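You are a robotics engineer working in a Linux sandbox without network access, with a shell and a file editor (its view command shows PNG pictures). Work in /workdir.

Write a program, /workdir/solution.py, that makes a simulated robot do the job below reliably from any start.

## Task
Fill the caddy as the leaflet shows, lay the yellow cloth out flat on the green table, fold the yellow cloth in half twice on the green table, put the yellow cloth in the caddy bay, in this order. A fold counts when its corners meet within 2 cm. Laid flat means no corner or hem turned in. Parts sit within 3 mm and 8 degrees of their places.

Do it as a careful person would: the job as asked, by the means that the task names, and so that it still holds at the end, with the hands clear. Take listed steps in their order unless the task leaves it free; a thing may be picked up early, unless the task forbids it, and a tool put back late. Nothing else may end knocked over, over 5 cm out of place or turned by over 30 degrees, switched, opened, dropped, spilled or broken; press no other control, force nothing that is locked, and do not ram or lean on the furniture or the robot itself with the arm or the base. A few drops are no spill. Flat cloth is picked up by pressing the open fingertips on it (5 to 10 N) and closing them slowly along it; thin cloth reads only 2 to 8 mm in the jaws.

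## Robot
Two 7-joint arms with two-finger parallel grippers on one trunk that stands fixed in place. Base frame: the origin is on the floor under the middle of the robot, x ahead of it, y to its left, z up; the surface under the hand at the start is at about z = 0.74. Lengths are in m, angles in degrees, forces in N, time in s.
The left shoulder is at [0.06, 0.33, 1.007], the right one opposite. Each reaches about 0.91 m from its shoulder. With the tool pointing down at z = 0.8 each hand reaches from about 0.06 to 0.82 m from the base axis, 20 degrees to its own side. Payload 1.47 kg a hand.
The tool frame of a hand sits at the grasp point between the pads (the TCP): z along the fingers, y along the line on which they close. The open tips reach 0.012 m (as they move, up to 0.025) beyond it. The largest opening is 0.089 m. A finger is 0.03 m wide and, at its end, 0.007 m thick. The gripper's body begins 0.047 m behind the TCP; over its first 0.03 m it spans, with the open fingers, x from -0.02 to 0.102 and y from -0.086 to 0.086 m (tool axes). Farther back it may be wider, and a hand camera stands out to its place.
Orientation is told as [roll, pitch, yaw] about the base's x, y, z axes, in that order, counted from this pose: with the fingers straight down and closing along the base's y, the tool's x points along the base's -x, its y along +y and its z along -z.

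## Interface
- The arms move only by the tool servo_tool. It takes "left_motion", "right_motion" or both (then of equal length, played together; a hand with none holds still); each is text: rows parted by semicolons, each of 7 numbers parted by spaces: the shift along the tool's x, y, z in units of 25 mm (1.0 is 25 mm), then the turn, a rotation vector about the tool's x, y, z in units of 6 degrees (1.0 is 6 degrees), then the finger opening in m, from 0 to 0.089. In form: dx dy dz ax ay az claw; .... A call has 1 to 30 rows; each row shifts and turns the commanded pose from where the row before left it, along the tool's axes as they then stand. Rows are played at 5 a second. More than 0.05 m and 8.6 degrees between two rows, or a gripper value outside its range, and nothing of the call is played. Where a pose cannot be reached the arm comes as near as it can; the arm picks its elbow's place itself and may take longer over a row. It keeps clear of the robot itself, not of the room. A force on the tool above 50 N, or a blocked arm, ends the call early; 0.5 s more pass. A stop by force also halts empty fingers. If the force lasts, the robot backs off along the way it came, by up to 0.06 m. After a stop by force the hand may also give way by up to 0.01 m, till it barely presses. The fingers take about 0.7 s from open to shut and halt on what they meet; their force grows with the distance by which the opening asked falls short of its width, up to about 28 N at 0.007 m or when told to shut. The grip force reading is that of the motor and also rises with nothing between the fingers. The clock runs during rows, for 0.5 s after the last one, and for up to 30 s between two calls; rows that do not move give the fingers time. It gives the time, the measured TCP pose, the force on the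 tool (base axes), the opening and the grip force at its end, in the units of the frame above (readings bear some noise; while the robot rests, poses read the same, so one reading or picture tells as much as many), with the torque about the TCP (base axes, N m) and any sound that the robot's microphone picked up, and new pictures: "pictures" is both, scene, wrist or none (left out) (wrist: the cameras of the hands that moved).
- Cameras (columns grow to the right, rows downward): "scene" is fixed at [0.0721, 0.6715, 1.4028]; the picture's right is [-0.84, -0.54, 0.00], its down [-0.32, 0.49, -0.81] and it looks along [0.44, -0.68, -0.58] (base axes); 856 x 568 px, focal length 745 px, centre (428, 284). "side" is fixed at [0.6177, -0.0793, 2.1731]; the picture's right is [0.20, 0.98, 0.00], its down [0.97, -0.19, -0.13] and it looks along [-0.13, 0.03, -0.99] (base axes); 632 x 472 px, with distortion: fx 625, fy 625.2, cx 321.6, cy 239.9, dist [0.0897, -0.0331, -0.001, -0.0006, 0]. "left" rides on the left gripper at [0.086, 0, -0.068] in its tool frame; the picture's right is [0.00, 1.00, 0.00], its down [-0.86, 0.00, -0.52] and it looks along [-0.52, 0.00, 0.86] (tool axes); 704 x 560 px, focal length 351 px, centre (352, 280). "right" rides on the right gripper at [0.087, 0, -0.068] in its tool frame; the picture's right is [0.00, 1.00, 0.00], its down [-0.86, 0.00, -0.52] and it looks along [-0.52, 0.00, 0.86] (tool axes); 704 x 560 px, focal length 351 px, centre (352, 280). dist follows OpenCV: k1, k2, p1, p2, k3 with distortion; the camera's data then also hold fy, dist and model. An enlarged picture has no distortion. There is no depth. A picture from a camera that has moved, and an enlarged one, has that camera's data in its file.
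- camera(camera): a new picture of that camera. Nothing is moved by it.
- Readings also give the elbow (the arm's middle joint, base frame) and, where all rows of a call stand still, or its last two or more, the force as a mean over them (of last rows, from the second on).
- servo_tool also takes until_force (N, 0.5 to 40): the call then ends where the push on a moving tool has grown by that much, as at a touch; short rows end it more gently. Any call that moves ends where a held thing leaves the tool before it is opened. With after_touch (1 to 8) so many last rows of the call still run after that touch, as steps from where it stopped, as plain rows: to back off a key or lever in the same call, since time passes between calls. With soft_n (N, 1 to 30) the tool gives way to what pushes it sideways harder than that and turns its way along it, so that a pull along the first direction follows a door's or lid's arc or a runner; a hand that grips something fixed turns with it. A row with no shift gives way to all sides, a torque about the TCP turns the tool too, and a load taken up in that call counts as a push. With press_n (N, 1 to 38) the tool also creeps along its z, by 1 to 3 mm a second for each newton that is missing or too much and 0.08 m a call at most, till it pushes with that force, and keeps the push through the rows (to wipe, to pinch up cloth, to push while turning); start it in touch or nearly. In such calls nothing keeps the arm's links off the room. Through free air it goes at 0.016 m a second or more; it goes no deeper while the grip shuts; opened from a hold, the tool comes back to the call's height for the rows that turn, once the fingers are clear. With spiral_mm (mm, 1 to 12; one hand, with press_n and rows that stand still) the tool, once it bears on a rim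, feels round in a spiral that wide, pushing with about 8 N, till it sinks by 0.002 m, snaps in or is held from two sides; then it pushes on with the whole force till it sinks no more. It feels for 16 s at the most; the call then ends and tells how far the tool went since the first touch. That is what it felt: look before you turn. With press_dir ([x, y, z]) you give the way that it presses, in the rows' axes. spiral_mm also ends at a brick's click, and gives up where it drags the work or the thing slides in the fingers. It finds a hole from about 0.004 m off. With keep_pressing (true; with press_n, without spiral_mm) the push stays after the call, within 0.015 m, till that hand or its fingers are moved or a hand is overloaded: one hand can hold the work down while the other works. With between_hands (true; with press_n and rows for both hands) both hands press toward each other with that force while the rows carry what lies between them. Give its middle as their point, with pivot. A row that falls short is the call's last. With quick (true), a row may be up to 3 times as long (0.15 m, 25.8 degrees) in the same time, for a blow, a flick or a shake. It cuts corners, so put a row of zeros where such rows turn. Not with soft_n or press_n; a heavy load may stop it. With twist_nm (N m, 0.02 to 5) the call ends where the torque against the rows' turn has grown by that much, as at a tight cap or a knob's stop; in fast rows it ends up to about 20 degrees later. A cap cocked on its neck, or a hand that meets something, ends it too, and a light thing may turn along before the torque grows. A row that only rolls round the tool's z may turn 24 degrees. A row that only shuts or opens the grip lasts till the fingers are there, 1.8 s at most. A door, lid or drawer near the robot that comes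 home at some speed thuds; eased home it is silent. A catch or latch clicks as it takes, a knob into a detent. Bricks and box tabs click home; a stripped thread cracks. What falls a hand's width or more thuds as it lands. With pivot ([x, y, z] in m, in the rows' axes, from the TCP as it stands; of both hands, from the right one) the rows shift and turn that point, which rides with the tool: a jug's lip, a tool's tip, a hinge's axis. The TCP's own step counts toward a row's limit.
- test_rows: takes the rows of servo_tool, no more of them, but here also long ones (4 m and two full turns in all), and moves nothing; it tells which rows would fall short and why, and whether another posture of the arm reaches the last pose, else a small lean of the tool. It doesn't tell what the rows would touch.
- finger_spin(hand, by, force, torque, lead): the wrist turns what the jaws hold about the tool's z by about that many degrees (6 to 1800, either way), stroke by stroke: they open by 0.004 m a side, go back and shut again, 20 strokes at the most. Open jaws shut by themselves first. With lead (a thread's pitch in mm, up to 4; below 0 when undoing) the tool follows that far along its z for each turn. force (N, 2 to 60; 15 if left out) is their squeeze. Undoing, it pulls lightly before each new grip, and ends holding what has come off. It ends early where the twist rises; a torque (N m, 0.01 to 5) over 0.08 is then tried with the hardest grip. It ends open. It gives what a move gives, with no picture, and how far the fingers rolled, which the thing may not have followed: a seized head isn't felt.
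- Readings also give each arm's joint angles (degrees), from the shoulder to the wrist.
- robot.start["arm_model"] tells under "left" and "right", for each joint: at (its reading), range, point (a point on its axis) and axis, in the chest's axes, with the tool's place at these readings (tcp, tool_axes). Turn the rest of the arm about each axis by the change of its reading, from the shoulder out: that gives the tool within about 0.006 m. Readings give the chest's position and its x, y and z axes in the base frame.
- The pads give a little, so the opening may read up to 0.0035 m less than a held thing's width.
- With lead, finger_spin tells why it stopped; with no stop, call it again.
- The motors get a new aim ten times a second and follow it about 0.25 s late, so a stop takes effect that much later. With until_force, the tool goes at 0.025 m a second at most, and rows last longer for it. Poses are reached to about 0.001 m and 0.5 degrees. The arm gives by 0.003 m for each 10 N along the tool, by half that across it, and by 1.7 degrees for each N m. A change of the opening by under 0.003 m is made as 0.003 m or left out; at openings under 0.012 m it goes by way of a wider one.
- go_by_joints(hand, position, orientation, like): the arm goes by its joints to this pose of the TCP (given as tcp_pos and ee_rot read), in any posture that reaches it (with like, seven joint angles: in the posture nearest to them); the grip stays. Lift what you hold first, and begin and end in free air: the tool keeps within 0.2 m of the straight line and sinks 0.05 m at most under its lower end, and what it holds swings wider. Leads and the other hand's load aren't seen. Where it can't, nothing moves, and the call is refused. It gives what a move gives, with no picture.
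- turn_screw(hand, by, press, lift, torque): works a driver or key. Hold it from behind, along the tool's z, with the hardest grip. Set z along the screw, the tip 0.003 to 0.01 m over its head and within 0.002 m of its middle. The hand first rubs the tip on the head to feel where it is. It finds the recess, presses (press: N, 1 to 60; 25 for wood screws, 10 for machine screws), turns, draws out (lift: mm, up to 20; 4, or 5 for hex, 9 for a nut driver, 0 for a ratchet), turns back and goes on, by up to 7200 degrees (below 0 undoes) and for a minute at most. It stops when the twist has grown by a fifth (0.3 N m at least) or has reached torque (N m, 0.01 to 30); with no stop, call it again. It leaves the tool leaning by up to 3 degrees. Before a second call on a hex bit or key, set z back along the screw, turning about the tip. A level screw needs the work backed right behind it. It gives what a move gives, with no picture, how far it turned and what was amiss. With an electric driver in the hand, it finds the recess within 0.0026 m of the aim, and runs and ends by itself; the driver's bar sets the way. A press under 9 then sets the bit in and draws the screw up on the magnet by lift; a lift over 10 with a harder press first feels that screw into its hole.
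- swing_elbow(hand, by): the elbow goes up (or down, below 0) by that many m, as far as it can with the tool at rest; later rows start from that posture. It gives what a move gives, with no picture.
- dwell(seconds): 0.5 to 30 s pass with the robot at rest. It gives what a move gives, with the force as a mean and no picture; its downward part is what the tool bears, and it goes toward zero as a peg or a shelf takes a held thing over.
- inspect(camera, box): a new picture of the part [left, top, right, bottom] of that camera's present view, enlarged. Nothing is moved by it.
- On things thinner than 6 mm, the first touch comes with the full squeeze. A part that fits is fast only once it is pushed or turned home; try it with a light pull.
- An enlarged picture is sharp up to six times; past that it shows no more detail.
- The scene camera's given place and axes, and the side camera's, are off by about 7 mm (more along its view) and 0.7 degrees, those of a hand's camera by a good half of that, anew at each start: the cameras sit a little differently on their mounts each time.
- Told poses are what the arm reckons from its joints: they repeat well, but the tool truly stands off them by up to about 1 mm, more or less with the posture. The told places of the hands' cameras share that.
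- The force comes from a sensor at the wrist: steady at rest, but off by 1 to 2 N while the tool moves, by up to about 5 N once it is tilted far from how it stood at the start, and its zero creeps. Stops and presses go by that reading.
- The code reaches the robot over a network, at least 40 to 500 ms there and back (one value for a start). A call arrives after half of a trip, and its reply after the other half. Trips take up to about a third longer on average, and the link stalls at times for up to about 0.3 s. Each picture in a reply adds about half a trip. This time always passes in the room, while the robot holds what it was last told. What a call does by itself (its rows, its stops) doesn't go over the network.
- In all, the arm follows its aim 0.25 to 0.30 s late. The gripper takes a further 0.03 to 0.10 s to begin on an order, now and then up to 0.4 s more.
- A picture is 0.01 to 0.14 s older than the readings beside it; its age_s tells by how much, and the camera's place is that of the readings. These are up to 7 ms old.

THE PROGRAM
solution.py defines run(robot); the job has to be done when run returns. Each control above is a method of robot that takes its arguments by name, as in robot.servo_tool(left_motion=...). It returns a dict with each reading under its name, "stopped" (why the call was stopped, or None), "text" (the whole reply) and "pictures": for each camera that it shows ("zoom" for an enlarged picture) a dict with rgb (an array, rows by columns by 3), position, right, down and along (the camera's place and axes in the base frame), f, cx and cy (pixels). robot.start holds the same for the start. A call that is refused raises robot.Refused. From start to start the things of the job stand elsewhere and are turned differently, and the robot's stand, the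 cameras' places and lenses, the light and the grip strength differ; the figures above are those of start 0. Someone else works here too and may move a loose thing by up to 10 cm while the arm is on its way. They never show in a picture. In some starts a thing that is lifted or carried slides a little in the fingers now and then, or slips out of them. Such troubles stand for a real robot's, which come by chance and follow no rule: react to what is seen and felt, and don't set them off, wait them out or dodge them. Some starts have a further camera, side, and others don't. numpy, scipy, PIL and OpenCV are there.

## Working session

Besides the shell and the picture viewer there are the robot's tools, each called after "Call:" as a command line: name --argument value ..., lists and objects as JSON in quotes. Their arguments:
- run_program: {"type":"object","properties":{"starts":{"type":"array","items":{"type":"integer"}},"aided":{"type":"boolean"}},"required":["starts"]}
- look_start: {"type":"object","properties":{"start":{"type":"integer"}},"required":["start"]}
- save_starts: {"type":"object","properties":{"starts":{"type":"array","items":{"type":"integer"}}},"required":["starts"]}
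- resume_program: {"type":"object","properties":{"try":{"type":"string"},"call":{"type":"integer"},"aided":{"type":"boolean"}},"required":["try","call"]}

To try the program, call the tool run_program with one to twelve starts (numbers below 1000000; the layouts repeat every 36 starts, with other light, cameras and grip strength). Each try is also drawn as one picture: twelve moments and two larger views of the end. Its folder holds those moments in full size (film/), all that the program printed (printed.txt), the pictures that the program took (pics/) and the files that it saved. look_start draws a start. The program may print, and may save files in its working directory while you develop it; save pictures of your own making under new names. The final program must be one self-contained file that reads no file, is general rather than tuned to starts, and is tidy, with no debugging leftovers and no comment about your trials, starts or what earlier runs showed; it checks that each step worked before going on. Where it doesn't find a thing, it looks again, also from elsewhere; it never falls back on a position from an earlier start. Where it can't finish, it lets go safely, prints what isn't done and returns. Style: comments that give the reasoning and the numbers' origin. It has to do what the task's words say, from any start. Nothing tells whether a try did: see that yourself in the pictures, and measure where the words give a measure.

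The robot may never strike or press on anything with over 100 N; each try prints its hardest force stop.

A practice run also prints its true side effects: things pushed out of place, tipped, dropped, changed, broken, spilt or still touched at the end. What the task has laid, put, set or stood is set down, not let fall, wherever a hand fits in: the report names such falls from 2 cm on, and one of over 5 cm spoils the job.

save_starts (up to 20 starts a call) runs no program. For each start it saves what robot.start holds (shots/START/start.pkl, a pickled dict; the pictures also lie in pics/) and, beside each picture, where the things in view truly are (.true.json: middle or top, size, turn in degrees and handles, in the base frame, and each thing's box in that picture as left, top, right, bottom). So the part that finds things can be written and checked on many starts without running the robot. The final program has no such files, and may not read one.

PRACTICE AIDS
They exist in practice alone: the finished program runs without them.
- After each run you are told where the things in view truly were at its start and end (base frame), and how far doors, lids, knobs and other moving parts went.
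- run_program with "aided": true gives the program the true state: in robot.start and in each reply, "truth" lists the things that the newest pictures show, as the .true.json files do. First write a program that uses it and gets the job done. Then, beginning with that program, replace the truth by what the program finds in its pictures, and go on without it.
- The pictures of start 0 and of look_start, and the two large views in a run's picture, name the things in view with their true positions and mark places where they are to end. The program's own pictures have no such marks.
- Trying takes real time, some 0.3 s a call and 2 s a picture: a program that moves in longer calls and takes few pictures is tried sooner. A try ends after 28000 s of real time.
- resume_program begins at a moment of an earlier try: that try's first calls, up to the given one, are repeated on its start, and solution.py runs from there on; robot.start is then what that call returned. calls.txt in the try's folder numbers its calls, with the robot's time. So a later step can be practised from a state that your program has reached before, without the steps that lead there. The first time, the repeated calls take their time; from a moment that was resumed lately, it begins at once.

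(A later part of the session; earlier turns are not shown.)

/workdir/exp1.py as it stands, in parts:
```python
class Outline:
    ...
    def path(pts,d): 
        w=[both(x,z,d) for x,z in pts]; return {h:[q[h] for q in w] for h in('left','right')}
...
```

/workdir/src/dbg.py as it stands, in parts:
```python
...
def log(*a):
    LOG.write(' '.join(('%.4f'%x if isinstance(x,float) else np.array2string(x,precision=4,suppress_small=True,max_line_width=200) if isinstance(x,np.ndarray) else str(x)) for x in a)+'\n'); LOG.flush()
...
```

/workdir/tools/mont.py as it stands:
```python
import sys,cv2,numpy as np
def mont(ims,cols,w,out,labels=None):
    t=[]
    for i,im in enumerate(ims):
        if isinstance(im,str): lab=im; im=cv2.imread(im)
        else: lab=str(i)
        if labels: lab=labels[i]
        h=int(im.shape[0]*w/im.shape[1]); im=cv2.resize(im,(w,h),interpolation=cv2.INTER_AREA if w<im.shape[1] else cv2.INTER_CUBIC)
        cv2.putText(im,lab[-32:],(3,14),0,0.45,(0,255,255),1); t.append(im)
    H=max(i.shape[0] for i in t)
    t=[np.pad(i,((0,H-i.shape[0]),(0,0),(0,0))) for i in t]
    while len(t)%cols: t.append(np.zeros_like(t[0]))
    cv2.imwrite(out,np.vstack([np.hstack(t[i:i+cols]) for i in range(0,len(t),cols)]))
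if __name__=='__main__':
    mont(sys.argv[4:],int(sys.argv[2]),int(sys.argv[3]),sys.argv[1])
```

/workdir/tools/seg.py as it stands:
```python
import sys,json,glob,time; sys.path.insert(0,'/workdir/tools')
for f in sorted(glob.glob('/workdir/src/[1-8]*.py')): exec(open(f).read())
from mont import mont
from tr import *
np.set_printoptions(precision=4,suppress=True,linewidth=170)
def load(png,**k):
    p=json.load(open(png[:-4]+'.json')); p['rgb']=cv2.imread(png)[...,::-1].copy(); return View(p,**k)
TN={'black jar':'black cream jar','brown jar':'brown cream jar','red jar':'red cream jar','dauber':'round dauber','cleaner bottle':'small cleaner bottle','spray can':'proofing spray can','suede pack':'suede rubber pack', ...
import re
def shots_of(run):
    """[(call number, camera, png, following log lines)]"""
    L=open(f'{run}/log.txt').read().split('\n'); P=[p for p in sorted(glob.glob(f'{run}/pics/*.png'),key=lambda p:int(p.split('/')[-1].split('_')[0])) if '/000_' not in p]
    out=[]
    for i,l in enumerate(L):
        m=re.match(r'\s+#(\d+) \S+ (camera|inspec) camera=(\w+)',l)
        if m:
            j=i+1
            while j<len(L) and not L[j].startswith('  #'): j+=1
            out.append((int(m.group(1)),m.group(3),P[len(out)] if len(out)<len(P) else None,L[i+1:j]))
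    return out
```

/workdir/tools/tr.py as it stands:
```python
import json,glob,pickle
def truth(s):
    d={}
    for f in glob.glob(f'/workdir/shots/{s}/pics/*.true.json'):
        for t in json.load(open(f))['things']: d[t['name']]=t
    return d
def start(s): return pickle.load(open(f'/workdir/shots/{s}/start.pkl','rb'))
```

Call:
run_program --starts '[2,20,31,32,23,4,7,15,18,25,28,33]' --aided true

```text
start 2: the program ran to its end; ended at 258 s after 159 calls; force stops 0; side effects: none; picture: runs/013_start2/film.png
truly, at the start (base frame, m): black cream jar middle [0.367, -0.265, 0.765], turned 18.0 degrees; brown cream jar middle [0.514, -0.305, 0.765], turned 97.0 degrees; red cream jar middle [0.658, -0.263, 0.765], turned 54.0 degrees; round dauber middle [0.448, -0.36, 0.775], turned -120.0 degrees; small cleaner bottle middle [0.388, -0.186, 0.796], turned -15.0 degrees; proofing spray can middle [0.64, -0.188, 0.801], turned 159.0 degrees; suede rubber pack middle [0.633, -0.384, 0.77], turned -20.0 degrees; lace pack middle [0.519, -0.23, 0.776], turned 81.0 degrees; yellow cloth middle [0.561, 0.349, 0.76], its own corners [[0.613, 0.41, 0.759], [0.606, 0.337, 0.743], [0.629, 0.33, 0.774], [0.449, 0.409, 0.741]], 23% lying open; green table top [0.67, 0.13, 0.74], turned -90.0 degrees; caddy bay top [0.472, -0.01, 0.746], turned -90.0 degrees; wooden caddy middle [0.53, -0.01, 0.758], turned -90.0 degrees
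truly, at the end (base frame, m): black cream jar middle [0.592, 0.083, 0.781], turned 98.0 degrees; brown cream jar middle [0.592, 0.021, 0.781], turned 142.0 degrees; red cream jar middle [0.591, -0.041, 0.781], turned 94.0 degrees; round dauber middle [0.593, -0.102, 0.791], turned -119.0 degrees; small cleaner bottle middle [0.653, 0.082, 0.806], turned -15.0 degrees; proofing spray can middle [0.654, 0.019, 0.811], turned 160.0 degrees; suede rubber pack middle [0.654, -0.041, 0.78], turned -90.0 degrees; lace pack middle [0.653, -0.104, 0.786], turned 91.0 degrees; yellow cloth middle [0.561, 0.349, 0.76], its own corners [[0.613, 0.41, 0.759], [0.606, 0.337, 0.743], [0.629, 0.33, 0.774], [0.449, 0.409, 0.741]], 23% lying open; green table top [0.67, 0.13, 0.74], turned -90.0 degrees; caddy bay top [0.472, -0.01, 0.746], turned -90.0 degrees; wooden caddy middle [0.529, -0.01, 0.758], turned -90.0 degrees; leaflet middle [0.842, 0.016, 0.873], turned -92.0 degrees

start 20: the program ran to its end; ended at 272 s after 186 calls; force stops 0; side effects: none; picture: runs/013_start20/film.png
truly, at the start (base frame, m): black cream jar middle [0.56, -0.352, 0.765], turned -9.0 degrees; brown cream jar middle [0.556, -0.503, 0.765], turned 106.0 degrees; red cream jar middle [0.459, -0.334, 0.765], turned -16.0 degrees; round dauber middle [0.417, -0.494, 0.775], turned 24.0 degrees; small cleaner bottle middle [0.706, -0.422, 0.796], turned -146.0 degrees; proofing spray can middle [0.489, -0.421, 0.801], turned 152.0 degrees; suede rubber pack middle [0.37, -0.326, 0.77], turned 30.0 degrees; lace pack middle [0.67, -0.355, 0.776], turned 176.0 degrees; yellow cloth middle [0.597, 0.209, 0.762], its own corners [[0.669, 0.246, 0.745], [0.637, 0.163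, 0.742], [0.64, 0.132, 0.741], [0.518, 0.297, 0.763]], 20% lying open; green table top [0.67, -0.02, 0.74], turned -90.0 degrees; caddy bay top [0.472, -0.16, 0.746], turned -90.0 degrees; wooden caddy middle [0.53, -0.16, 0.758], turned -90.0 degrees
truly, at the end (base frame, m): black cream jar middle [0.593, -0.067, 0.781], turned 71.0 degrees; brown cream jar middle [0.592, -0.129, 0.781], turned 157.0 degrees; red cream jar middle [0.594, -0.192, 0.781], turned 15.0 degrees; round dauber middle [0.593, -0.252, 0.791], turned 23.0 degrees; small cleaner bottle middle [0.654, -0.068, 0.806], turned -146.0 degrees; proofing spray can middle [0.655, -0.129, 0.811], turned 152.0 degrees; suede rubber pack middle [0.654, -0.191, 0.78], turned -90.0 degrees; lace pack middle [0.655, -0.251, 0.786], turned 90.0 degrees; yellow cloth middle [0.597, 0.209, 0.762], its own corners [[0.669, 0.246, 0.745], [0.637, 0.163, 0.742], [0.64, 0.132, 0.741], [0.518, 0.297, 0.763]], 20% lying open; green table top [0.67, -0.02, 0.74], turned -90.0 degrees; caddy bay top [0.472, -0.16, 0.746], turned -90.0 degrees; wooden caddy middle [0.53, -0.16, 0.758], turned -90.0 degrees; leaflet middle [0.886, -0.109, 0.873], turned -87.0 degrees
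dauber it did not go into its hole

start 31: the program ran to its end; ended at 326 s after 243 calls; force stops 0; side effects: none; picture: runs/013_start31/film.png
truly, at the start (base frame, m): black cream jar middle [0.489, -0.364, 0.765], turned 157.0 degrees; brown cream jar middle [0.685, -0.467, 0.765], turned 156.0 degrees; red cream jar middle [0.732, -0.383, 0.765], turned 140.0 degrees; round dauber middle [0.459, -0.245, 0.775], turned -96.0 degrees; small cleaner bottle middle [0.721, -0.265, 0.796], turned -28.0 degrees; proofing spray can middle [0.621, -0.278, 0.801], turned 85.0 degrees; suede rubber pack middle [0.476, -0.304, 0.77], turned 164.0 degrees; lace pack middle [0.911, -0.292, 0.776], turned 176.0 degrees; yellow cloth middle [0.697, 0.337, 0.76], its own corners [[0.737, 0.412, 0.742], [0.731, 0.325, 0.741], [0.757, 0.302, 0.745], [0.569, 0.365, 0.741]], 20% lying open; green table top [0.77, 0.08, 0.74], turned -90.0 degrees; caddy bay top [0.572, -0.06, 0.746], turned -90.0 degrees; wooden caddy middle [0.63, -0.06, 0.758], turned -90.0 degrees
truly, at the end (base frame, m): black cream jar middle [0.692, 0.032, 0.781], turned 107.0 degrees; brown cream jar middle [0.692, -0.029, 0.781], turned -164.0 degrees; red cream jar middle [0.692, -0.091, 0.781], turned 140.0 degrees; round dauber middle [0.693, -0.152, 0.791], turned -95.0 degrees; small cleaner bottle middle [0.755, 0.033, 0.806], turned -67.0 degrees; proofing spray can middle [0.621, -0.275, 0.759], turned 139.0 degrees; suede rubber pack middle [0.755, -0.091, 0.78], turned 90.0 degrees; lace pack middle [0.755, -0.152, 0.786], turned -90.0 degrees; yellow cloth middle [0.697, 0.337, 0.76], its own corners [[0.737, 0.412, 0.742], [0.731, 0.325, 0.741], [0.757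, 0.302, 0.745], [0.569, 0.365, 0.741]], 20% lying open; green table top [0.77, 0.08, 0.74], turned -90.0 degrees; caddy bay top [0.572, -0.06, 0.746], turned -90.0 degrees; wooden caddy middle [0.63, -0.06, 0.758], turned -90.0 degrees; leaflet middle [0.938, -0.015, 0.873], turned -98.0 degrees
spray can it did not go into its hole
spray can it was not found
spray can it was not found
spray can it was not found
spray can it was not found

start 32: the program ran to its end; ended at 270 s after 181 calls; force stops 0; side effects: none; picture: runs/013_start32/film.png
truly, at the start (base frame, m): black cream jar middle [0.839, -0.334, 0.765], turned 25.0 degrees; brown cream jar middle [0.637, -0.324, 0.765], turned -114.0 degrees; red cream jar middle [0.483, -0.365, 0.765], turned 21.0 degrees; round dauber middle [0.665, -0.235, 0.775], turned 143.0 degrees; small cleaner bottle middle [0.58, -0.211, 0.796], turned 49.0 degrees; proofing spray can middle [0.748, -0.24, 0.801], turned -146.0 degrees; suede rubber pack middle [0.672, -0.407, 0.77], turned -102.0 degrees; lace pack middle [0.5, -0.267, 0.776], turned -67.0 degrees; yellow cloth middle [0.625, 0.32, 0.759], its own corners [[0.703, 0.343, 0.759], [0.649, 0.287, 0.741], [0.668, 0.262, 0.741], [0.555, 0.417, 0.741]], 21% lying open; green table top [0.77, 0.13, 0.74], turned -90.0 degrees; caddy bay top [0.572, -0.01, 0.746], turned -90.0 degrees; wooden caddy middle [0.63, -0.01, 0.758], turned -90.0 degrees
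truly, at the end (base frame, m): black cream jar middle [0.693, 0.082, 0.781], turned 36.0 degrees; brown cream jar middle [0.693, 0.02, 0.781], turned -54.0 degrees; red cream jar middle [0.693, -0.04, 0.781], turned 61.0 degrees; round dauber middle [0.693, -0.103, 0.791], turned 143.0 degrees; small cleaner bottle middle [0.754, 0.082, 0.806], turned 19.0 degrees; proofing spray can middle [0.754, 0.02, 0.811], turned -156.0 degrees; suede rubber pack middle [0.754, -0.04, 0.78], turned 90.0 degrees; lace pack middle [0.754, -0.103, 0.786], turned -90.0 degrees; yellow cloth middle [0.625, 0.32, 0.759], its own corners [[0.703, 0.343, 0.759], [0.649, 0.287, 0.741], [0.668, 0.262, 0.741], [0.555, 0.417, 0.741]], 21% lying open; green table top [0.77, 0.13, 0.74], turned -90.0 degrees; caddy bay top [0.572, -0.01, 0.746], turned -90.0 degrees; wooden caddy middle [0.63, -0.01, 0.758], turned -90.0 degrees; leaflet middle [0.95, -0.04, 0.873], turned -91.0 degrees

start 23: the program ran to its end; ended at 220 s after 159 calls; force stops 0; side effects: none; picture: runs/013_start23/film.png
truly, at the start (base frame, m): black cream jar middle [0.834, -0.165, 0.765], turned -92.0 degrees; brown cream jar middle [0.513, -0.259, 0.765], turned -94.0 degrees; red cream jar middle [0.592, -0.166, 0.765], turned -111.0 degrees; round dauber middle [0.673, -0.362, 0.775], turned -28.0 degrees; small cleaner bottle middle [0.713, -0.19, 0.796], turned -41.0 degrees; proofing spray can middle [0.432, -0.209, 0.801], turned -99.0 degrees; suede rubber pack middle [0.351, -0.212, 0.77], turned -112.0 degrees; lace pack middle [0.42, -0.126, 0.776], turned -99.0 degrees; yellow cloth middle [0.609, 0.356, 0.761], its own corners [[0.678, 0.385, 0.765], [0.669, 0.314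, 0.742], [0.661, 0.284, 0.742], [0.519, 0.441, 0.743]], 22% lying open; green table top [0.67, 0.18, 0.74], turned -90.0 degrees; caddy bay top [0.473, 0.04, 0.746], turned -90.0 degrees; wooden caddy middle [0.53, 0.04, 0.758], turned -90.0 degrees
truly, at the end (base frame, m): black cream jar middle [0.592, 0.133, 0.781], turned -102.0 degrees; brown cream jar middle [0.592, 0.071, 0.781], turned -74.0 degrees; red cream jar middle [0.593, 0.01, 0.781], turned -71.0 degrees; round dauber middle [0.592, -0.053, 0.791], turned -28.0 degrees; small cleaner bottle middle [0.654, 0.132, 0.806], turned -41.0 degrees; proofing spray can middle [0.655, 0.071, 0.811], turned -99.0 degrees; suede rubber pack middle [0.654, 0.009, 0.78], turned 90.0 degrees; lace pack middle [0.654, -0.052, 0.786], turned -90.0 degrees; yellow cloth middle [0.609, 0.356, 0.761], its own corners [[0.678, 0.385, 0.765], [0.669, 0.314, 0.742], [0.661, 0.284, 0.742], [0.519, 0.441, 0.743]], 22% lying open; green table top [0.67, 0.18, 0.74], turned -90.0 degrees; caddy bay top [0.473, 0.04, 0.746], turned -90.0 degrees; wooden caddy middle [0.53, 0.04, 0.758], turned -90.0 degrees; leaflet middle [0.873, 0.103, 0.873], turned -92.0 degrees

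start 4: the program ran to its end; ended at 232 s after 174 calls; force stops 0; side effects: none; picture: runs/013_start4/film.png
truly, at the start (base frame, m): black cream jar middle [0.709, -0.33, 0.765], turned 37.0 degrees; brown cream jar middle [0.546, -0.434, 0.765], turned -55.0 degrees; red cream jar middle [0.545, -0.255, 0.765], turned 145.0 degrees; round dauber middle [0.456, -0.385, 0.775], turned 169.0 degrees; small cleaner bottle middle [0.335, -0.383, 0.796], turned -45.0 degrees; proofing spray can middle [0.455, -0.264, 0.801], turned -47.0 degrees; suede rubber pack middle [0.38, -0.258, 0.77], turned -13.0 degrees; lace pack middle [0.345, -0.331, 0.776], turned 2.0 degrees; yellow cloth middle [0.448, 0.281, 0.762], its own corners [[0.52, 0.339, 0.758], [0.501, 0.234, 0.743], [0.492, 0.206, 0.741], [0.376, 0.383, 0.747]], 21% lying open; green table top [0.62, 0.08, 0.74], turned -90.0 degrees; caddy bay top [0.422, -0.06, 0.746], turned -90.0 degrees; wooden caddy middle [0.48, -0.06, 0.758], turned -90.0 degrees; leaflet middle [0.839, -0.057, 0.873], turned -93.0 degrees
truly, at the end (base frame, m): black cream jar middle [0.543, 0.032, 0.781], turned 88.0 degrees; brown cream jar middle [0.542, -0.03, 0.781], turned -5.0 degrees; red cream jar middle [0.544, -0.09, 0.781], turned -175.0 degrees; round dauber middle [0.542, -0.153, 0.791], turned 169.0 degrees; small cleaner bottle middle [0.604, 0.033, 0.806], turned -45.0 degrees; proofing spray can middle [0.604, -0.031, 0.811], turned -47.0 degrees; suede rubber pack middle [0.604, -0.09, 0.78], turned -90.0 degrees; lace pack middle [0.605, -0.152, 0.786], turned -90.0 degrees; yellow cloth middle [0.448, 0.281, 0.762], its own corners [[0.52, 0.339, 0.758], [0.501, 0.234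, 0.743], [0.492, 0.206, 0.741], [0.376, 0.383, 0.747]], 21% lying open; green table top [0.62, 0.08, 0.74], turned -90.0 degrees; caddy bay top [0.422, -0.06, 0.746], turned -90.0 degrees; wooden caddy middle [0.48, -0.06, 0.758], turned -90.0 degrees; leaflet middle [0.839, -0.057, 0.873], turned -93.0 degrees
black jar it is not where it was

start 7: the program ran to its end; ended at 515 s after 263 calls; force stops 0; side effects: none; picture: runs/013_start7/film.png
truly, at the start (base frame, m): black cream jar middle [0.753, -0.417, 0.765], turned -43.0 degrees; brown cream jar middle [0.573, -0.312, 0.765], turned 8.0 degrees; red cream jar middle [0.492, -0.282, 0.765], turned -3.0 degrees; round dauber middle [0.656, -0.288, 0.775], turned 33.0 degrees; small cleaner bottle middle [0.624, -0.225, 0.796], turned 40.0 degrees; proofing spray can middle [0.725, -0.269, 0.801], turned -159.0 degrees; suede rubber pack middle [0.466, -0.369, 0.77], turned -104.0 degrees; lace pack middle [0.74, -0.342, 0.776], turned 3.0 degrees; yellow cloth middle [0.527, 0.28, 0.763], its own corners [[0.587, 0.342, 0.75], [0.581, 0.257, 0.742], [0.591, 0.266, 0.742], [0.407, 0.335, 0.747]], 21% lying open; green table top [0.72, 0.08, 0.74], turned -90.0 degrees; caddy bay top [0.522, -0.06, 0.746], turned -90.0 degrees; wooden caddy middle [0.58, -0.06, 0.758], turned -90.0 degrees; leaflet middle [0.894, -0.085, 0.873], turned -83.0 degrees
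truly, at the end (base frame, m): black cream jar middle [0.643, 0.033, 0.781], turned 36.0 degrees; brown cream jar middle [0.642, -0.029, 0.781], turned 59.0 degrees; red cream jar middle [0.642, -0.09, 0.781], turned 37.0 degrees; round dauber middle [0.643, -0.153, 0.791], turned 33.0 degrees; small cleaner bottle middle [0.704, 0.032, 0.806], turned 11.0 degrees; proofing spray can middle [0.705, -0.029, 0.811], turned -159.0 degrees; suede rubber pack middle [0.459, -0.374, 0.77], turned -103.0 degrees; lace pack middle [0.704, -0.152, 0.786], turned -89.0 degrees; yellow cloth middle [0.527, 0.28, 0.763], its own corners [[0.587, 0.342, 0.75], [0.581, 0.257, 0.742], [0.591, 0.266, 0.742], [0.407, 0.335, 0.747]], 21% lying open; green table top [0.72, 0.08, 0.74], turned -90.0 degrees; caddy bay top [0.522, -0.06, 0.746], turned -90.0 degrees; wooden caddy middle [0.58, -0.06, 0.758], turned -90.0 degrees; leaflet middle [0.894, -0.085, 0.873], turned -83.0 degrees
suede pack it did not go into its hole

start 15: the program ran to its end; ended at 214 s after 161 calls; force stops 0; side effects: none; picture: runs/013_start15/film.png
truly, at the start (base frame, m): black cream jar middle [0.695, -0.181, 0.765], turned 96.0 degrees; brown cream jar middle [0.574, -0.188, 0.765], turned 170.0 degrees; red cream jar middle [0.672, -0.264, 0.765], turned 84.0 degrees; round dauber middle [0.463, -0.274, 0.775], turned 98.0 degrees; small cleaner bottle middle [0.453, -0.339, 0.796], turned 47.0 degrees; proofing spray can middle [0.749, -0.31, 0.801], turned 28.0 degrees; suede rubber pack middle [0.382, -0.221, 0.77], turned -155.0 degrees; lace pack middle [0.614, -0.384, 0.776], turned -130.0 degrees; yellow cloth middle [0.515, 0.311, 0.762], its own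 corners [[0.589, 0.335, 0.754], [0.554, 0.271, 0.741], [0.553, 0.25, 0.741], [0.427, 0.407, 0.746]], 21% lying open; green table top [0.67, 0.13, 0.74], turned -90.0 degrees; caddy bay top [0.472, -0.01, 0.746], turned -90.0 degrees; wooden caddy middle [0.53, -0.01, 0.758], turned -90.0 degrees
truly, at the end (base frame, m): black cream jar middle [0.592, 0.082, 0.781], turned 176.0 degrees; brown cream jar middle [0.592, 0.021, 0.781], turned -140.0 degrees; red cream jar middle [0.592, -0.041, 0.781], turned 123.0 degrees; round dauber middle [0.593, -0.102, 0.791], turned 98.0 degrees; small cleaner bottle middle [0.654, 0.081, 0.806], turned 46.0 degrees; proofing spray can middle [0.654, 0.02, 0.811], turned 27.0 degrees; suede rubber pack middle [0.654, -0.041, 0.78], turned 90.0 degrees; lace pack middle [0.655, -0.102, 0.786], turned -90.0 degrees; yellow cloth middle [0.515, 0.311, 0.762], its own corners [[0.589, 0.335, 0.754], [0.554, 0.271, 0.741], [0.553, 0.25, 0.741], [0.427, 0.407, 0.746]], 21% lying open; green table top [0.67, 0.13, 0.74], turned -90.0 degrees; caddy bay top [0.472, -0.01, 0.746], turned -90.0 degrees; wooden caddy middle [0.53, -0.01, 0.758], turned -90.0 degrees; leaflet middle [0.86, -0.006, 0.873], turned -94.0 degrees

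start 18: the program ran to its end; ended at 259 s after 166 calls; force stops 0; side effects: none; picture: runs/013_start18/film.png
truly, at the start (base frame, m): black cream jar middle [0.702, -0.314, 0.765], turned -52.0 degrees; brown cream jar middle [0.448, -0.282, 0.765], turned -150.0 degrees; red cream jar middle [0.782, -0.307, 0.765], turned -115.0 degrees; round dauber middle [0.542, -0.376, 0.775], turned 40.0 degrees; small cleaner bottle middle [0.52, -0.282, 0.796], turned 10.0 degrees; proofing spray can middle [0.713, -0.434, 0.801], turned -7.0 degrees; suede rubber pack middle [0.634, -0.413, 0.77], turned 62.0 degrees; lace pack middle [0.581, -0.524, 0.776], turned -21.0 degrees; yellow cloth middle [0.629, 0.224, 0.759], its own corners [[0.699, 0.254, 0.765], [0.668, 0.183, 0.741], [0.684, 0.146, 0.741], [0.577, 0.329, 0.741]], 22% lying open; green table top [0.72, 0.03, 0.74], turned -90.0 degrees; caddy bay top [0.522, -0.11, 0.746], turned -90.0 degrees; wooden caddy middle [0.58, -0.11, 0.758], turned -90.0 degrees
truly, at the end (base frame, m): black cream jar middle [0.642, -0.017, 0.781], turned 28.0 degrees; brown cream jar middle [0.643, -0.079, 0.781], turned -120.0 degrees; red cream jar middle [0.642, -0.141, 0.781], turned -75.0 degrees; round dauber middle [0.642, -0.203, 0.791], turned 40.0 degrees; small cleaner bottle middle [0.705, -0.018, 0.806], turned 10.0 degrees; proofing spray can middle [0.704, -0.079, 0.811], turned -7.0 degrees; suede rubber pack middle [0.704, -0.14, 0.78], turned -90.0 degrees; lace pack middle [0.704, -0.202, 0.786], turned -90.0 degrees; yellow cloth middle [0.629, 0.224, 0.759], its own corners [[0.699, 0.254, 0.765], [0.668, 0.183, 0.741], [0.684, 0.146, 0.741], [0.577, 0.329, 0.741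]], 22% lying open; green table top [0.72, 0.03, 0.74], turned -90.0 degrees; caddy bay top [0.522, -0.11, 0.746], turned -90.0 degrees; wooden caddy middle [0.58, -0.11, 0.758], turned -90.0 degrees; leaflet middle [0.928, -0.138, 0.873], turned -92.0 degrees

start 25: the program ran to its end; ended at 225 s after 160 calls; force stops 0; side effects: none; picture: runs/013_start25/film.png
truly, at the start (base frame, m): black cream jar middle [0.727, -0.51, 0.765], turned 16.0 degrees; brown cream jar middle [0.617, -0.406, 0.765], turned 116.0 degrees; red cream jar middle [0.607, -0.326, 0.765], turned -100.0 degrees; round dauber middle [0.414, -0.382, 0.775], turned 128.0 degrees; small cleaner bottle middle [0.488, -0.472, 0.796], turned 127.0 degrees; proofing spray can middle [0.556, -0.546, 0.801], turned 95.0 degrees; suede rubber pack middle [0.688, -0.432, 0.77], turned 101.0 degrees; lace pack middle [0.532, -0.37, 0.776], turned 120.0 degrees; yellow cloth middle [0.595, 0.113, 0.761], its own corners [[0.657, 0.166, 0.747], [0.644, 0.09, 0.741], [0.65, 0.064, 0.762], [0.488, 0.176, 0.741]], 21% lying open; green table top [0.72, -0.02, 0.74], turned -90.0 degrees; caddy bay top [0.522, -0.16, 0.746], turned -90.0 degrees; wooden caddy middle [0.58, -0.16, 0.758], turned -90.0 degrees
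truly, at the end (base frame, m): black cream jar middle [0.642, -0.067, 0.781], turned 96.0 degrees; brown cream jar middle [0.642, -0.129, 0.781], turned 166.0 degrees; red cream jar middle [0.642, -0.192, 0.781], turned -90.0 degrees; round dauber middle [0.642, -0.253, 0.791], turned 128.0 degrees; small cleaner bottle middle [0.704, -0.068, 0.806], turned 126.0 degrees; proofing spray can middle [0.703, -0.13, 0.811], turned 94.0 degrees; suede rubber pack middle [0.703, -0.192, 0.78], turned -90.0 degrees; lace pack middle [0.702, -0.253, 0.786], turned 90.0 degrees; yellow cloth middle [0.595, 0.113, 0.761], its own corners [[0.657, 0.166, 0.747], [0.644, 0.09, 0.741], [0.65, 0.064, 0.762], [0.488, 0.176, 0.741]], 21% lying open; green table top [0.72, -0.02, 0.74], turned -90.0 degrees; caddy bay top [0.522, -0.16, 0.746], turned -90.0 degrees; wooden caddy middle [0.579, -0.16, 0.758], turned -90.0 degrees; leaflet middle [0.875, -0.11, 0.873], turned -85.0 degrees

start 28: the program ran to its end; ended at 213 s after 161 calls; force stops 0; side effects: none; picture: runs/013_start28/film.png
truly, at the start (base frame, m): black cream jar middle [0.617, -0.188, 0.765], turned -70.0 degrees; brown cream jar middle [0.48, -0.19, 0.765], turned 27.0 degrees; red cream jar middle [0.661, -0.342, 0.765], turned -143.0 degrees; round dauber middle [0.504, -0.377, 0.775], turned 161.0 degrees; small cleaner bottle middle [0.465, -0.433, 0.796], turned -75.0 degrees; proofing spray can middle [0.325, -0.372, 0.801], turned -11.0 degrees; suede rubber pack middle [0.4, -0.195, 0.77], turned 58.0 degrees; lace pack middle [0.329, -0.257, 0.776], turned 133.0 degrees; yellow cloth middle [0.484, 0.299, 0.761], its own corners [[0.561, 0.34, 0.77], [0.543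, 0.253, 0.741], [0.541, 0.235, 0.756], [0.379, 0.374, 0.742]], 22% lying open; green table top [0.62, 0.13, 0.74], turned -90.0 degrees; caddy bay top [0.422, -0.01, 0.746], turned -90.0 degrees; wooden caddy middle [0.48, -0.01, 0.758], turned -90.0 degrees; leaflet middle [0.786, 0.097, 0.873], turned -92.0 degrees
truly, at the end (base frame, m): black cream jar middle [0.542, 0.083, 0.781], turned 10.0 degrees; brown cream jar middle [0.542, 0.021, 0.781], turned 77.0 degrees; red cream jar middle [0.543, -0.041, 0.781], turned -103.0 degrees; round dauber middle [0.543, -0.103, 0.791], turned 161.0 degrees; small cleaner bottle middle [0.605, 0.082, 0.806], turned -75.0 degrees; proofing spray can middle [0.604, 0.02, 0.811], turned -10.0 degrees; suede rubber pack middle [0.604, -0.04, 0.78], turned -90.0 degrees; lace pack middle [0.605, -0.102, 0.786], turned 90.0 degrees; yellow cloth middle [0.484, 0.299, 0.761], its own corners [[0.561, 0.34, 0.77], [0.543, 0.253, 0.741], [0.541, 0.235, 0.756], [0.379, 0.374, 0.742]], 22% lying open; green table top [0.62, 0.13, 0.74], turned -90.0 degrees; caddy bay top [0.422, -0.01, 0.746], turned -90.0 degrees; wooden caddy middle [0.48, -0.01, 0.758], turned -90.0 degrees; leaflet middle [0.786, 0.097, 0.873], turned -92.0 degrees

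start 33: the program ran to its end; ended at 249 s after 162 calls; force stops 0; side effects: none; picture: runs/013_start33/film.png
truly, at the start (base frame, m): black cream jar middle [0.526, -0.316, 0.765], turned 177.0 degrees; brown cream jar middle [0.752, -0.35, 0.765], turned 61.0 degrees; red cream jar middle [0.567, -0.442, 0.765], turned 176.0 degrees; round dauber middle [0.831, -0.243, 0.775], turned -57.0 degrees; small cleaner bottle middle [0.522, -0.172, 0.796], turned -77.0 degrees; proofing spray can middle [0.405, -0.18, 0.801], turned 60.0 degrees; suede rubber pack middle [0.68, -0.324, 0.77], turned -97.0 degrees; lace pack middle [0.741, -0.206, 0.776], turned 148.0 degrees; yellow cloth middle [0.53, 0.315, 0.76], its own corners [[0.601, 0.367, 0.762], [0.584, 0.271, 0.741], [0.58, 0.253, 0.744], [0.446, 0.408, 0.741]], 22% lying open; green table top [0.67, 0.13, 0.74], turned -90.0 degrees; caddy bay top [0.472, -0.01, 0.746], turned -90.0 degrees; wooden caddy middle [0.53, -0.01, 0.758], turned -90.0 degrees
truly, at the end (base frame, m): black cream jar middle [0.592, 0.083, 0.781], turned -103.0 degrees; brown cream jar middle [0.592, 0.02, 0.781], turned 111.0 degrees; red cream jar middle [0.592, -0.041, 0.781], turned -145.0 degrees; round dauber middle [0.592, -0.103, 0.791], turned -57.0 degrees; small cleaner bottle middle [0.654, 0.082, 0.806], turned -77.0 degrees; proofing spray can middle [0.655, 0.021, 0.811], turned 60.0 degrees; suede rubber pack middle [0.654, -0.04, 0.78], turned 90.0 degrees; lace pack middle [0.654, -0.102, 0.786], turned 90.0 degrees; yellow cloth middle [0.53, 0.315, 0.76], its own corners [[0.601, 0.367, 0.762], [0.584, 0.271, 0.741], [0.58, 0.253, 0.744], [0.446, 0.408, 0.741]], 22% lying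 open; green table top [0.67, 0.13, 0.74], turned -90.0 degrees; caddy bay top [0.472, -0.01, 0.746], turned -90.0 degrees; wooden caddy middle [0.53, -0.01, 0.758], turned -90.0 degrees; leaflet middle [0.897, 0.037, 0.873], turned -92.0 degrees
```

```bash
cd /workdir; f(){ sed "s/{'name': '[a-z ]*', //; s/'size[^]]*], //; s/position=.*\] r n1/ /" | cut -c1-190; }; echo == 31; grep -A22 'PLAN spray' runs/013_start31/log.txt | tail -17| f; echo == 7; grep -v '^  #' runs/013_start7/log.txt | grep -E 'suede|AGAIN|CADDY' | sed -n '3,22p' | f; echo == 20; grep -v '^  #' runs/013_start20/log.txt | grep -A5 'PLAN dauber' | f; grep -h -E 'SPIRAL' runs/013_*/log.txt | wc -l; grep -h AGAIN runs/013_*/log.txt | sed 's/np.float64//g' | tr '\n' ' '
```

```text
== 31
  #55 79.4 servo_  r n4 p[0.6177, -0.2796, 0.8771] r[0.2, 20.1, -129.9] F[-0.5, -0.2, -0.6] w0.0357 g28 j7=-67 e[ 0.19 -0.33  1.28]
  #56 80.3 servo_  r n1 p[0.6171, -0.2794, 0.8966] r[0.2, 20.1, -129.8] F[-0.3, -0.3, -1.3] w0.0357 g28 j7=-66 e[ 0.18 -0.33  1.28]
  #57 82.3 go_by_ hand=right   p[0.7505, -0.0317, 0.9088] r[-0.2, 20.0, -129.8] F[-0.6, -0.7, -0.2] w0.0357 g28 j7=-35 e[ 0.3  -0.24  1.16]
  #58 82.3 camera camera=right
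   INHAND spray can off[15.  19.3 24.6] tilt26 yaw86.0 0.0357
   CADDY [-0.9943  0.7766] held [-0.6642  0.5413] 0.2 0.0 58.1192
  #59 83.8 servo_ until_force=4 r n12 p[0.751, -0.0304, 0.908] r[-0.1, 20.3, -129.7] F[-0.5, -0.3, -0.3] w0.0357 g28 j7=-35 e[ 0.3  -0.24  1.16] STOP stopped in row 3 (right hand): the force
   PUT spray can short 0.0510
  #60 90.0 servo_ press_n=6 spiral_mm=4 press_dir=[-0.3469356515732562, 0.0016369241616403408, 0.9378875061257236] r n3 p[0.7526, -0.0344, 0.9016] r[0.1, 20.0, -128.9] F[-0.5, -0.1, 0.2] w0.
  #61 90.0 camera camera=right
   SPIRAL spray can [ 0.0025 -0.0033  0.0446] off[19.1 25.7 19.4] tilt35 yaw89.0
  #62 91.5 servo_  r n3 p[0.7528, -0.0341, 0.9266] r[0.2, 20.0, -128.8] F[-0.5, -0.2, -1.6] w0.0357 g28 j7=-35 e[ 0.3  -0.24  1.16]
TROUBLE spray can it did not go into its hole 'centre': [0.736, -0.056, 0.861], 'yaw': 89.0, 'tilt': 35, 'foot_top_z': [0.796, 0.926]}
  #63 93.5 go_by_ hand=right   p[0.6169, -0.2792, 0.8972] r[0.0, 20.1, -130.1] F[-0.6, -0.1, -1.0] w0.0357 g28 j7=-66 e[ 0.18 -0.33  1.28]
  #64 94.6 servo_  r n2 p[0.6181, -0.2796, 0.8717] r[0.0, 20.1, -130.1] F[-0.6, -0.4, -1.2] w0.0357 g28 j7=-68 e[ 0.19 -0.33  1.27]
  #65 96.0 servo_ until_force=3 r n6 p[0.6177, -0.2794, 0.8656] r[0.0, 20.1, -130.1] F[-0.3, -0.4, -1.3] w0.0357 g28 j7=-69 e[ 0.19 -0.33  1.27] STOP stopped in row 4 (right hand): the force
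  #66 97.3 servo_  r n2 p[0.6177, -0.2794, 0.8656] r[0.0, 20.1, -130.1] F[-0.4, -0.2, -0.5] w0.0456 g0 j7=-69 e[ 0.19 -0.33  1.27]
== 7
   CADDY [-1.4212 -2.0325] held [-1.5508 -1.883 ] -0.1 0.0 34.6909
   see suede pack 0.95 (-1.1,-3.0,0.1)
PLAN suede pack 0 0.0260 0 -103.8902 -270.0635
   hover suede pack 0.97 (-1.2,-3.0,-0.5)
   INHAND suede pack off[ 0.3  4.  -0.8] tilt1 yaw90.0 0.0260
   CADDY [1.4471 0.0381] held [-1.4212 -2.0325] 0.5 0.0 1.4944
AGAIN [np.float64(129.0), np.float64(129.0)] [-0.0002 -0.0036]
   see suede pack 0.98 (-0.5,-3.1,0.5)
PLAN suede pack 0 0.0260 0 -103.5194 -270.0181
   hover suede pack 0.97 (-0.4,-2.4,-0.1)
   INHAND suede pack off[0.5 4.6 1.5] tilt1 yaw90.0 0.0260
   CADDY [ 1.6974 -2.2816] held [-0.1678 -3.5788] 0.3 0.0 0.7271
AGAIN [np.float64(127.0), np.float64(127.0)] [-0.     -0.0036]
   see suede pack 1.00 (-0.9,-3.5,0.8)
PLAN suede pack 0 0.0260 0 -103.1617 -270.0103
   hover suede pack 0.98 (-0.7,-3.1,0.1)
   INHAND suede pack off[0.9 4.  0.3] tilt0 yaw90.0 0.0260
   CADDY [ 1.6749 -4.0326] held [-0.0433 -3.586 ] 0.3 0.0 1.8493
AGAIN [np.float64(126.95008357161508), np.float64(126.95008357161508)] [-0.0001 -0.0034]
   see suede pack 0.98 (-1.5,-3.4,0.1)
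== 20
PLAN dauber 0 0.0300 0 -100.0000 -99.9270
   hover dauber 0.62 (-0.2,-0.1)
   INHAND dauber off[-0.9  1.3  1. ] tilt2 yaw24.0 0.0218
   CADDY [0.0908 1.3057] held [0.6365 0.9785] -0.0 0.0 14.9585
   PUT dauber short 0.0199
   SPIRAL dauber [-0.0038  0.0022  0.0148] off[-1.5  2.2 -2.2] tilt4 yaw23.0
--
PLAN dauber 0 0.0300 0 -70.0000 -70.0248
   hover dauber 0.57 (0.9,-0.3)
   INHAND dauber off[-0.4  1.3  0.3] tilt0 yaw23.0 0.0218
   CADDY [0.4013 1.2647] held [0.0908 1.3057] -0.1 0.0 17.7320
   PUT dauber short 0.0008
DONE dauber 0.72 [ 0.8292 -1.1219] (-0.5,0.9) [0.756, 0.826] 0
7
AGAIN [(33.0), (33.0)] [ 0.0005 -0.0007] AGAIN [(29.0), (29.0)] [0.0001 0.0002] AGAIN [(32.0), (0.0)] [ 0.001  -0.0008] AGAIN [(27.0), (27.0)] [0.0005 0.0005] AGAIN [(33.0), 0] [-0.0009  0.0005] AGAIN [(34.0), (34.0)] [-0.      0.0001] AGAIN [(29.0), (0.0)] [-0.     -0.0001] AGAIN [(53.0), (49.0)] [-0.001   0.0007] AGAIN [(91.0), (90.0)] [0.0003 0.0001] AGAIN [(29.0), (30.0)] [ 0.001  -0.0004] AGAIN [(20.0), 0] [-0.0001 -0.0001] AGAIN [(31.0), (31.0)] [ 0.0001 -0.0003] AGAIN [(129.0), (129.0)] [-0.0002 -0.0036] AGAIN [(127.0), (127.0)] [-0.     -0.0036] AGAIN [(126.95008357161508), (126.95008357161508)] [-0.0001 -0.0034] AGAIN [(127.0), (127.0)] [-0.0001 -0.0036] AGAIN [(103.0), (103.0)] [-0.003   0.0014] AGAIN [(50.0), (50.0)] [-0.0001 -0.0036] 
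```

```bash
cd /workdir; grep -E '#5[34] ' runs/013_start31/log.txt | cut -c1-150; for r in runs/013_*; do s=${r##*start}; python3 - <<E
import re,sys,numpy as np
sys.path.insert(0,'tools'); from tr import *
C=np.array(truth($s)['wooden caddy']['centre'][:2]); o='$s'
for l in open('$r/log.txt'):
    m=re.match(r'CAL (\w+) \[(.*?)\] (\S+) (\S+) \[(.*?)\] (\S+)',l)
    if m: o+=' | %s %s %.2f %s %d'%(m[1][0],(1000*(np.array(m[2].split(),float)-C)).round(1),float(m[3]),(1000*np.array(m[5].split(),float)).round(1),float(m[6]))
print(o)
E
done; python3 tools/mont.py v/a.png 5 320 $(ls runs/013_start7/pics/*right.png | sed -n '3,6p') runs/013_start7/pics/$(python3 -c "
exec(open('tools/seg.py').read())
print([p for n,c,p,ls in shots_of('runs/013_start7') if any('INHAND suede' in l for l in ls)][0].split('/')[-1])")
```

```text
  #53 76.8 servo_ until_force=4 r n13 p[0.618, -0.2796, 0.8471] r[0.2, 20.1, -129.8] F[-0.5, -0.4, -0.3] w0.0496 g0 j7=-69 e[ 0.2  -0.33  1.27]
  #54 77.9 servo_  r n1 p[0.618, -0.2795, 0.8473] r[0.1, 20.1, -129.8] F[-0.8, -0.2, -0.3] w0.0381 g28 j7=-69 e[ 0.2  -0.33  1.27]
15 | r [ 0.3 -0.8] -0.16 [ 2.  -0.6  1.3  0.3  5.3  2.2] 554 | l [ 0.3 -0.3] -0.09 [-2.9 -2.6 -0.7  1.3  0.  -1.6] 501
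18 | r [0.2 0.3] 0.01 [ 2.4 -2.6  0.1  2.4  3.6 -2.4] 551 | l [0.3 0.8] 0.18 [ 0.3 -1.1  7.  -4.1  1.3 -6. ] 533
2 | r [0.5 0. ] -0.05 [ 2.8  2.5 10.8 -5.3 -6.1  2.1] 556 | l [0.5 0.6] 0.05 [ 1.3 -0.3  1.6 -6.3 -4.7 -2.7] 530
20 | r [0.4 0.9] 0.09 [-2.2 -1.  -4.6 -2.8 -7.5 -2.5] 566 | l [0.1 0.6] -0.01 [-1.4 -0.5 -5.6 -4.   2.3 -2. ] 546
23 | r [-1.   0.8] -0.01 [-1.9 -1.  -3.6  4.3 -5.4 -4.9] 552 | l [-0.5  0. ] 0.08 [ 1.4 -2.8  6.  -4.8 -2.7  0.4] 537
25 | r [-0.2 -0.1] 0.02 [ 2.2  2.8 -0.7 -6.7  3.9 -1.9] 516 | l [-0.1  0.2] -0.02 [ 2.9  4.7 -2.7  0.8  0.8 -8.1] 543
28 | r [-0.4  0.7] 0.06 [-3.1  0.6  1.7  1.1 -3.  -3.9] 544 | l [0.5 0.3] 0.18 [ 2.6  0.2  6.7 -6.8 -0.4  0.3] 548
31 | r [-0.9  0.5] 0.23 [ -0.6   1.7 -13.    1.9  -0.1  -0.9] 537 | l [0.4 0.5] 0.03 [-2.1  1.8 -4.6 -0.6 -5.5 -1.6] 562
32 | r [0.4 0. ] -0.08 [-1.2  1.2 -2.9 -1.5  0.   3.2] 563 | l [0.1 0.5] -0.00 [-0.3 -2.3  0.6  4.5 -1.2 -2.3] 576
33 | r [ 0.5 -0.1] -0.03 [ 2.  -0.3 -4.7  2.   3.9  3. ] 555 | l [-0.5 -0.8] 0.04 [-3.2 -4.8 -2.8  0.2  2.8  3.1] 556
4 | r [ 0.2 -0.2] -0.06 [-0.1 -2.9  3.  -2.7 -1.   1. ] 570 | l [-0.2  0.6] -0.11 [ 1.6 -0.7 -1.2  2.   2.2  2.4] 523
7 | r [ 4.9 -2.4] 0.05 [ 0.9 -3.1 -8.9  4.4  5.7  1.8] 312 | l [ 0.  -0.1] 0.09 [-1.2 -0.2  3.5 -0.9 -9.4  0.2] 529
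```

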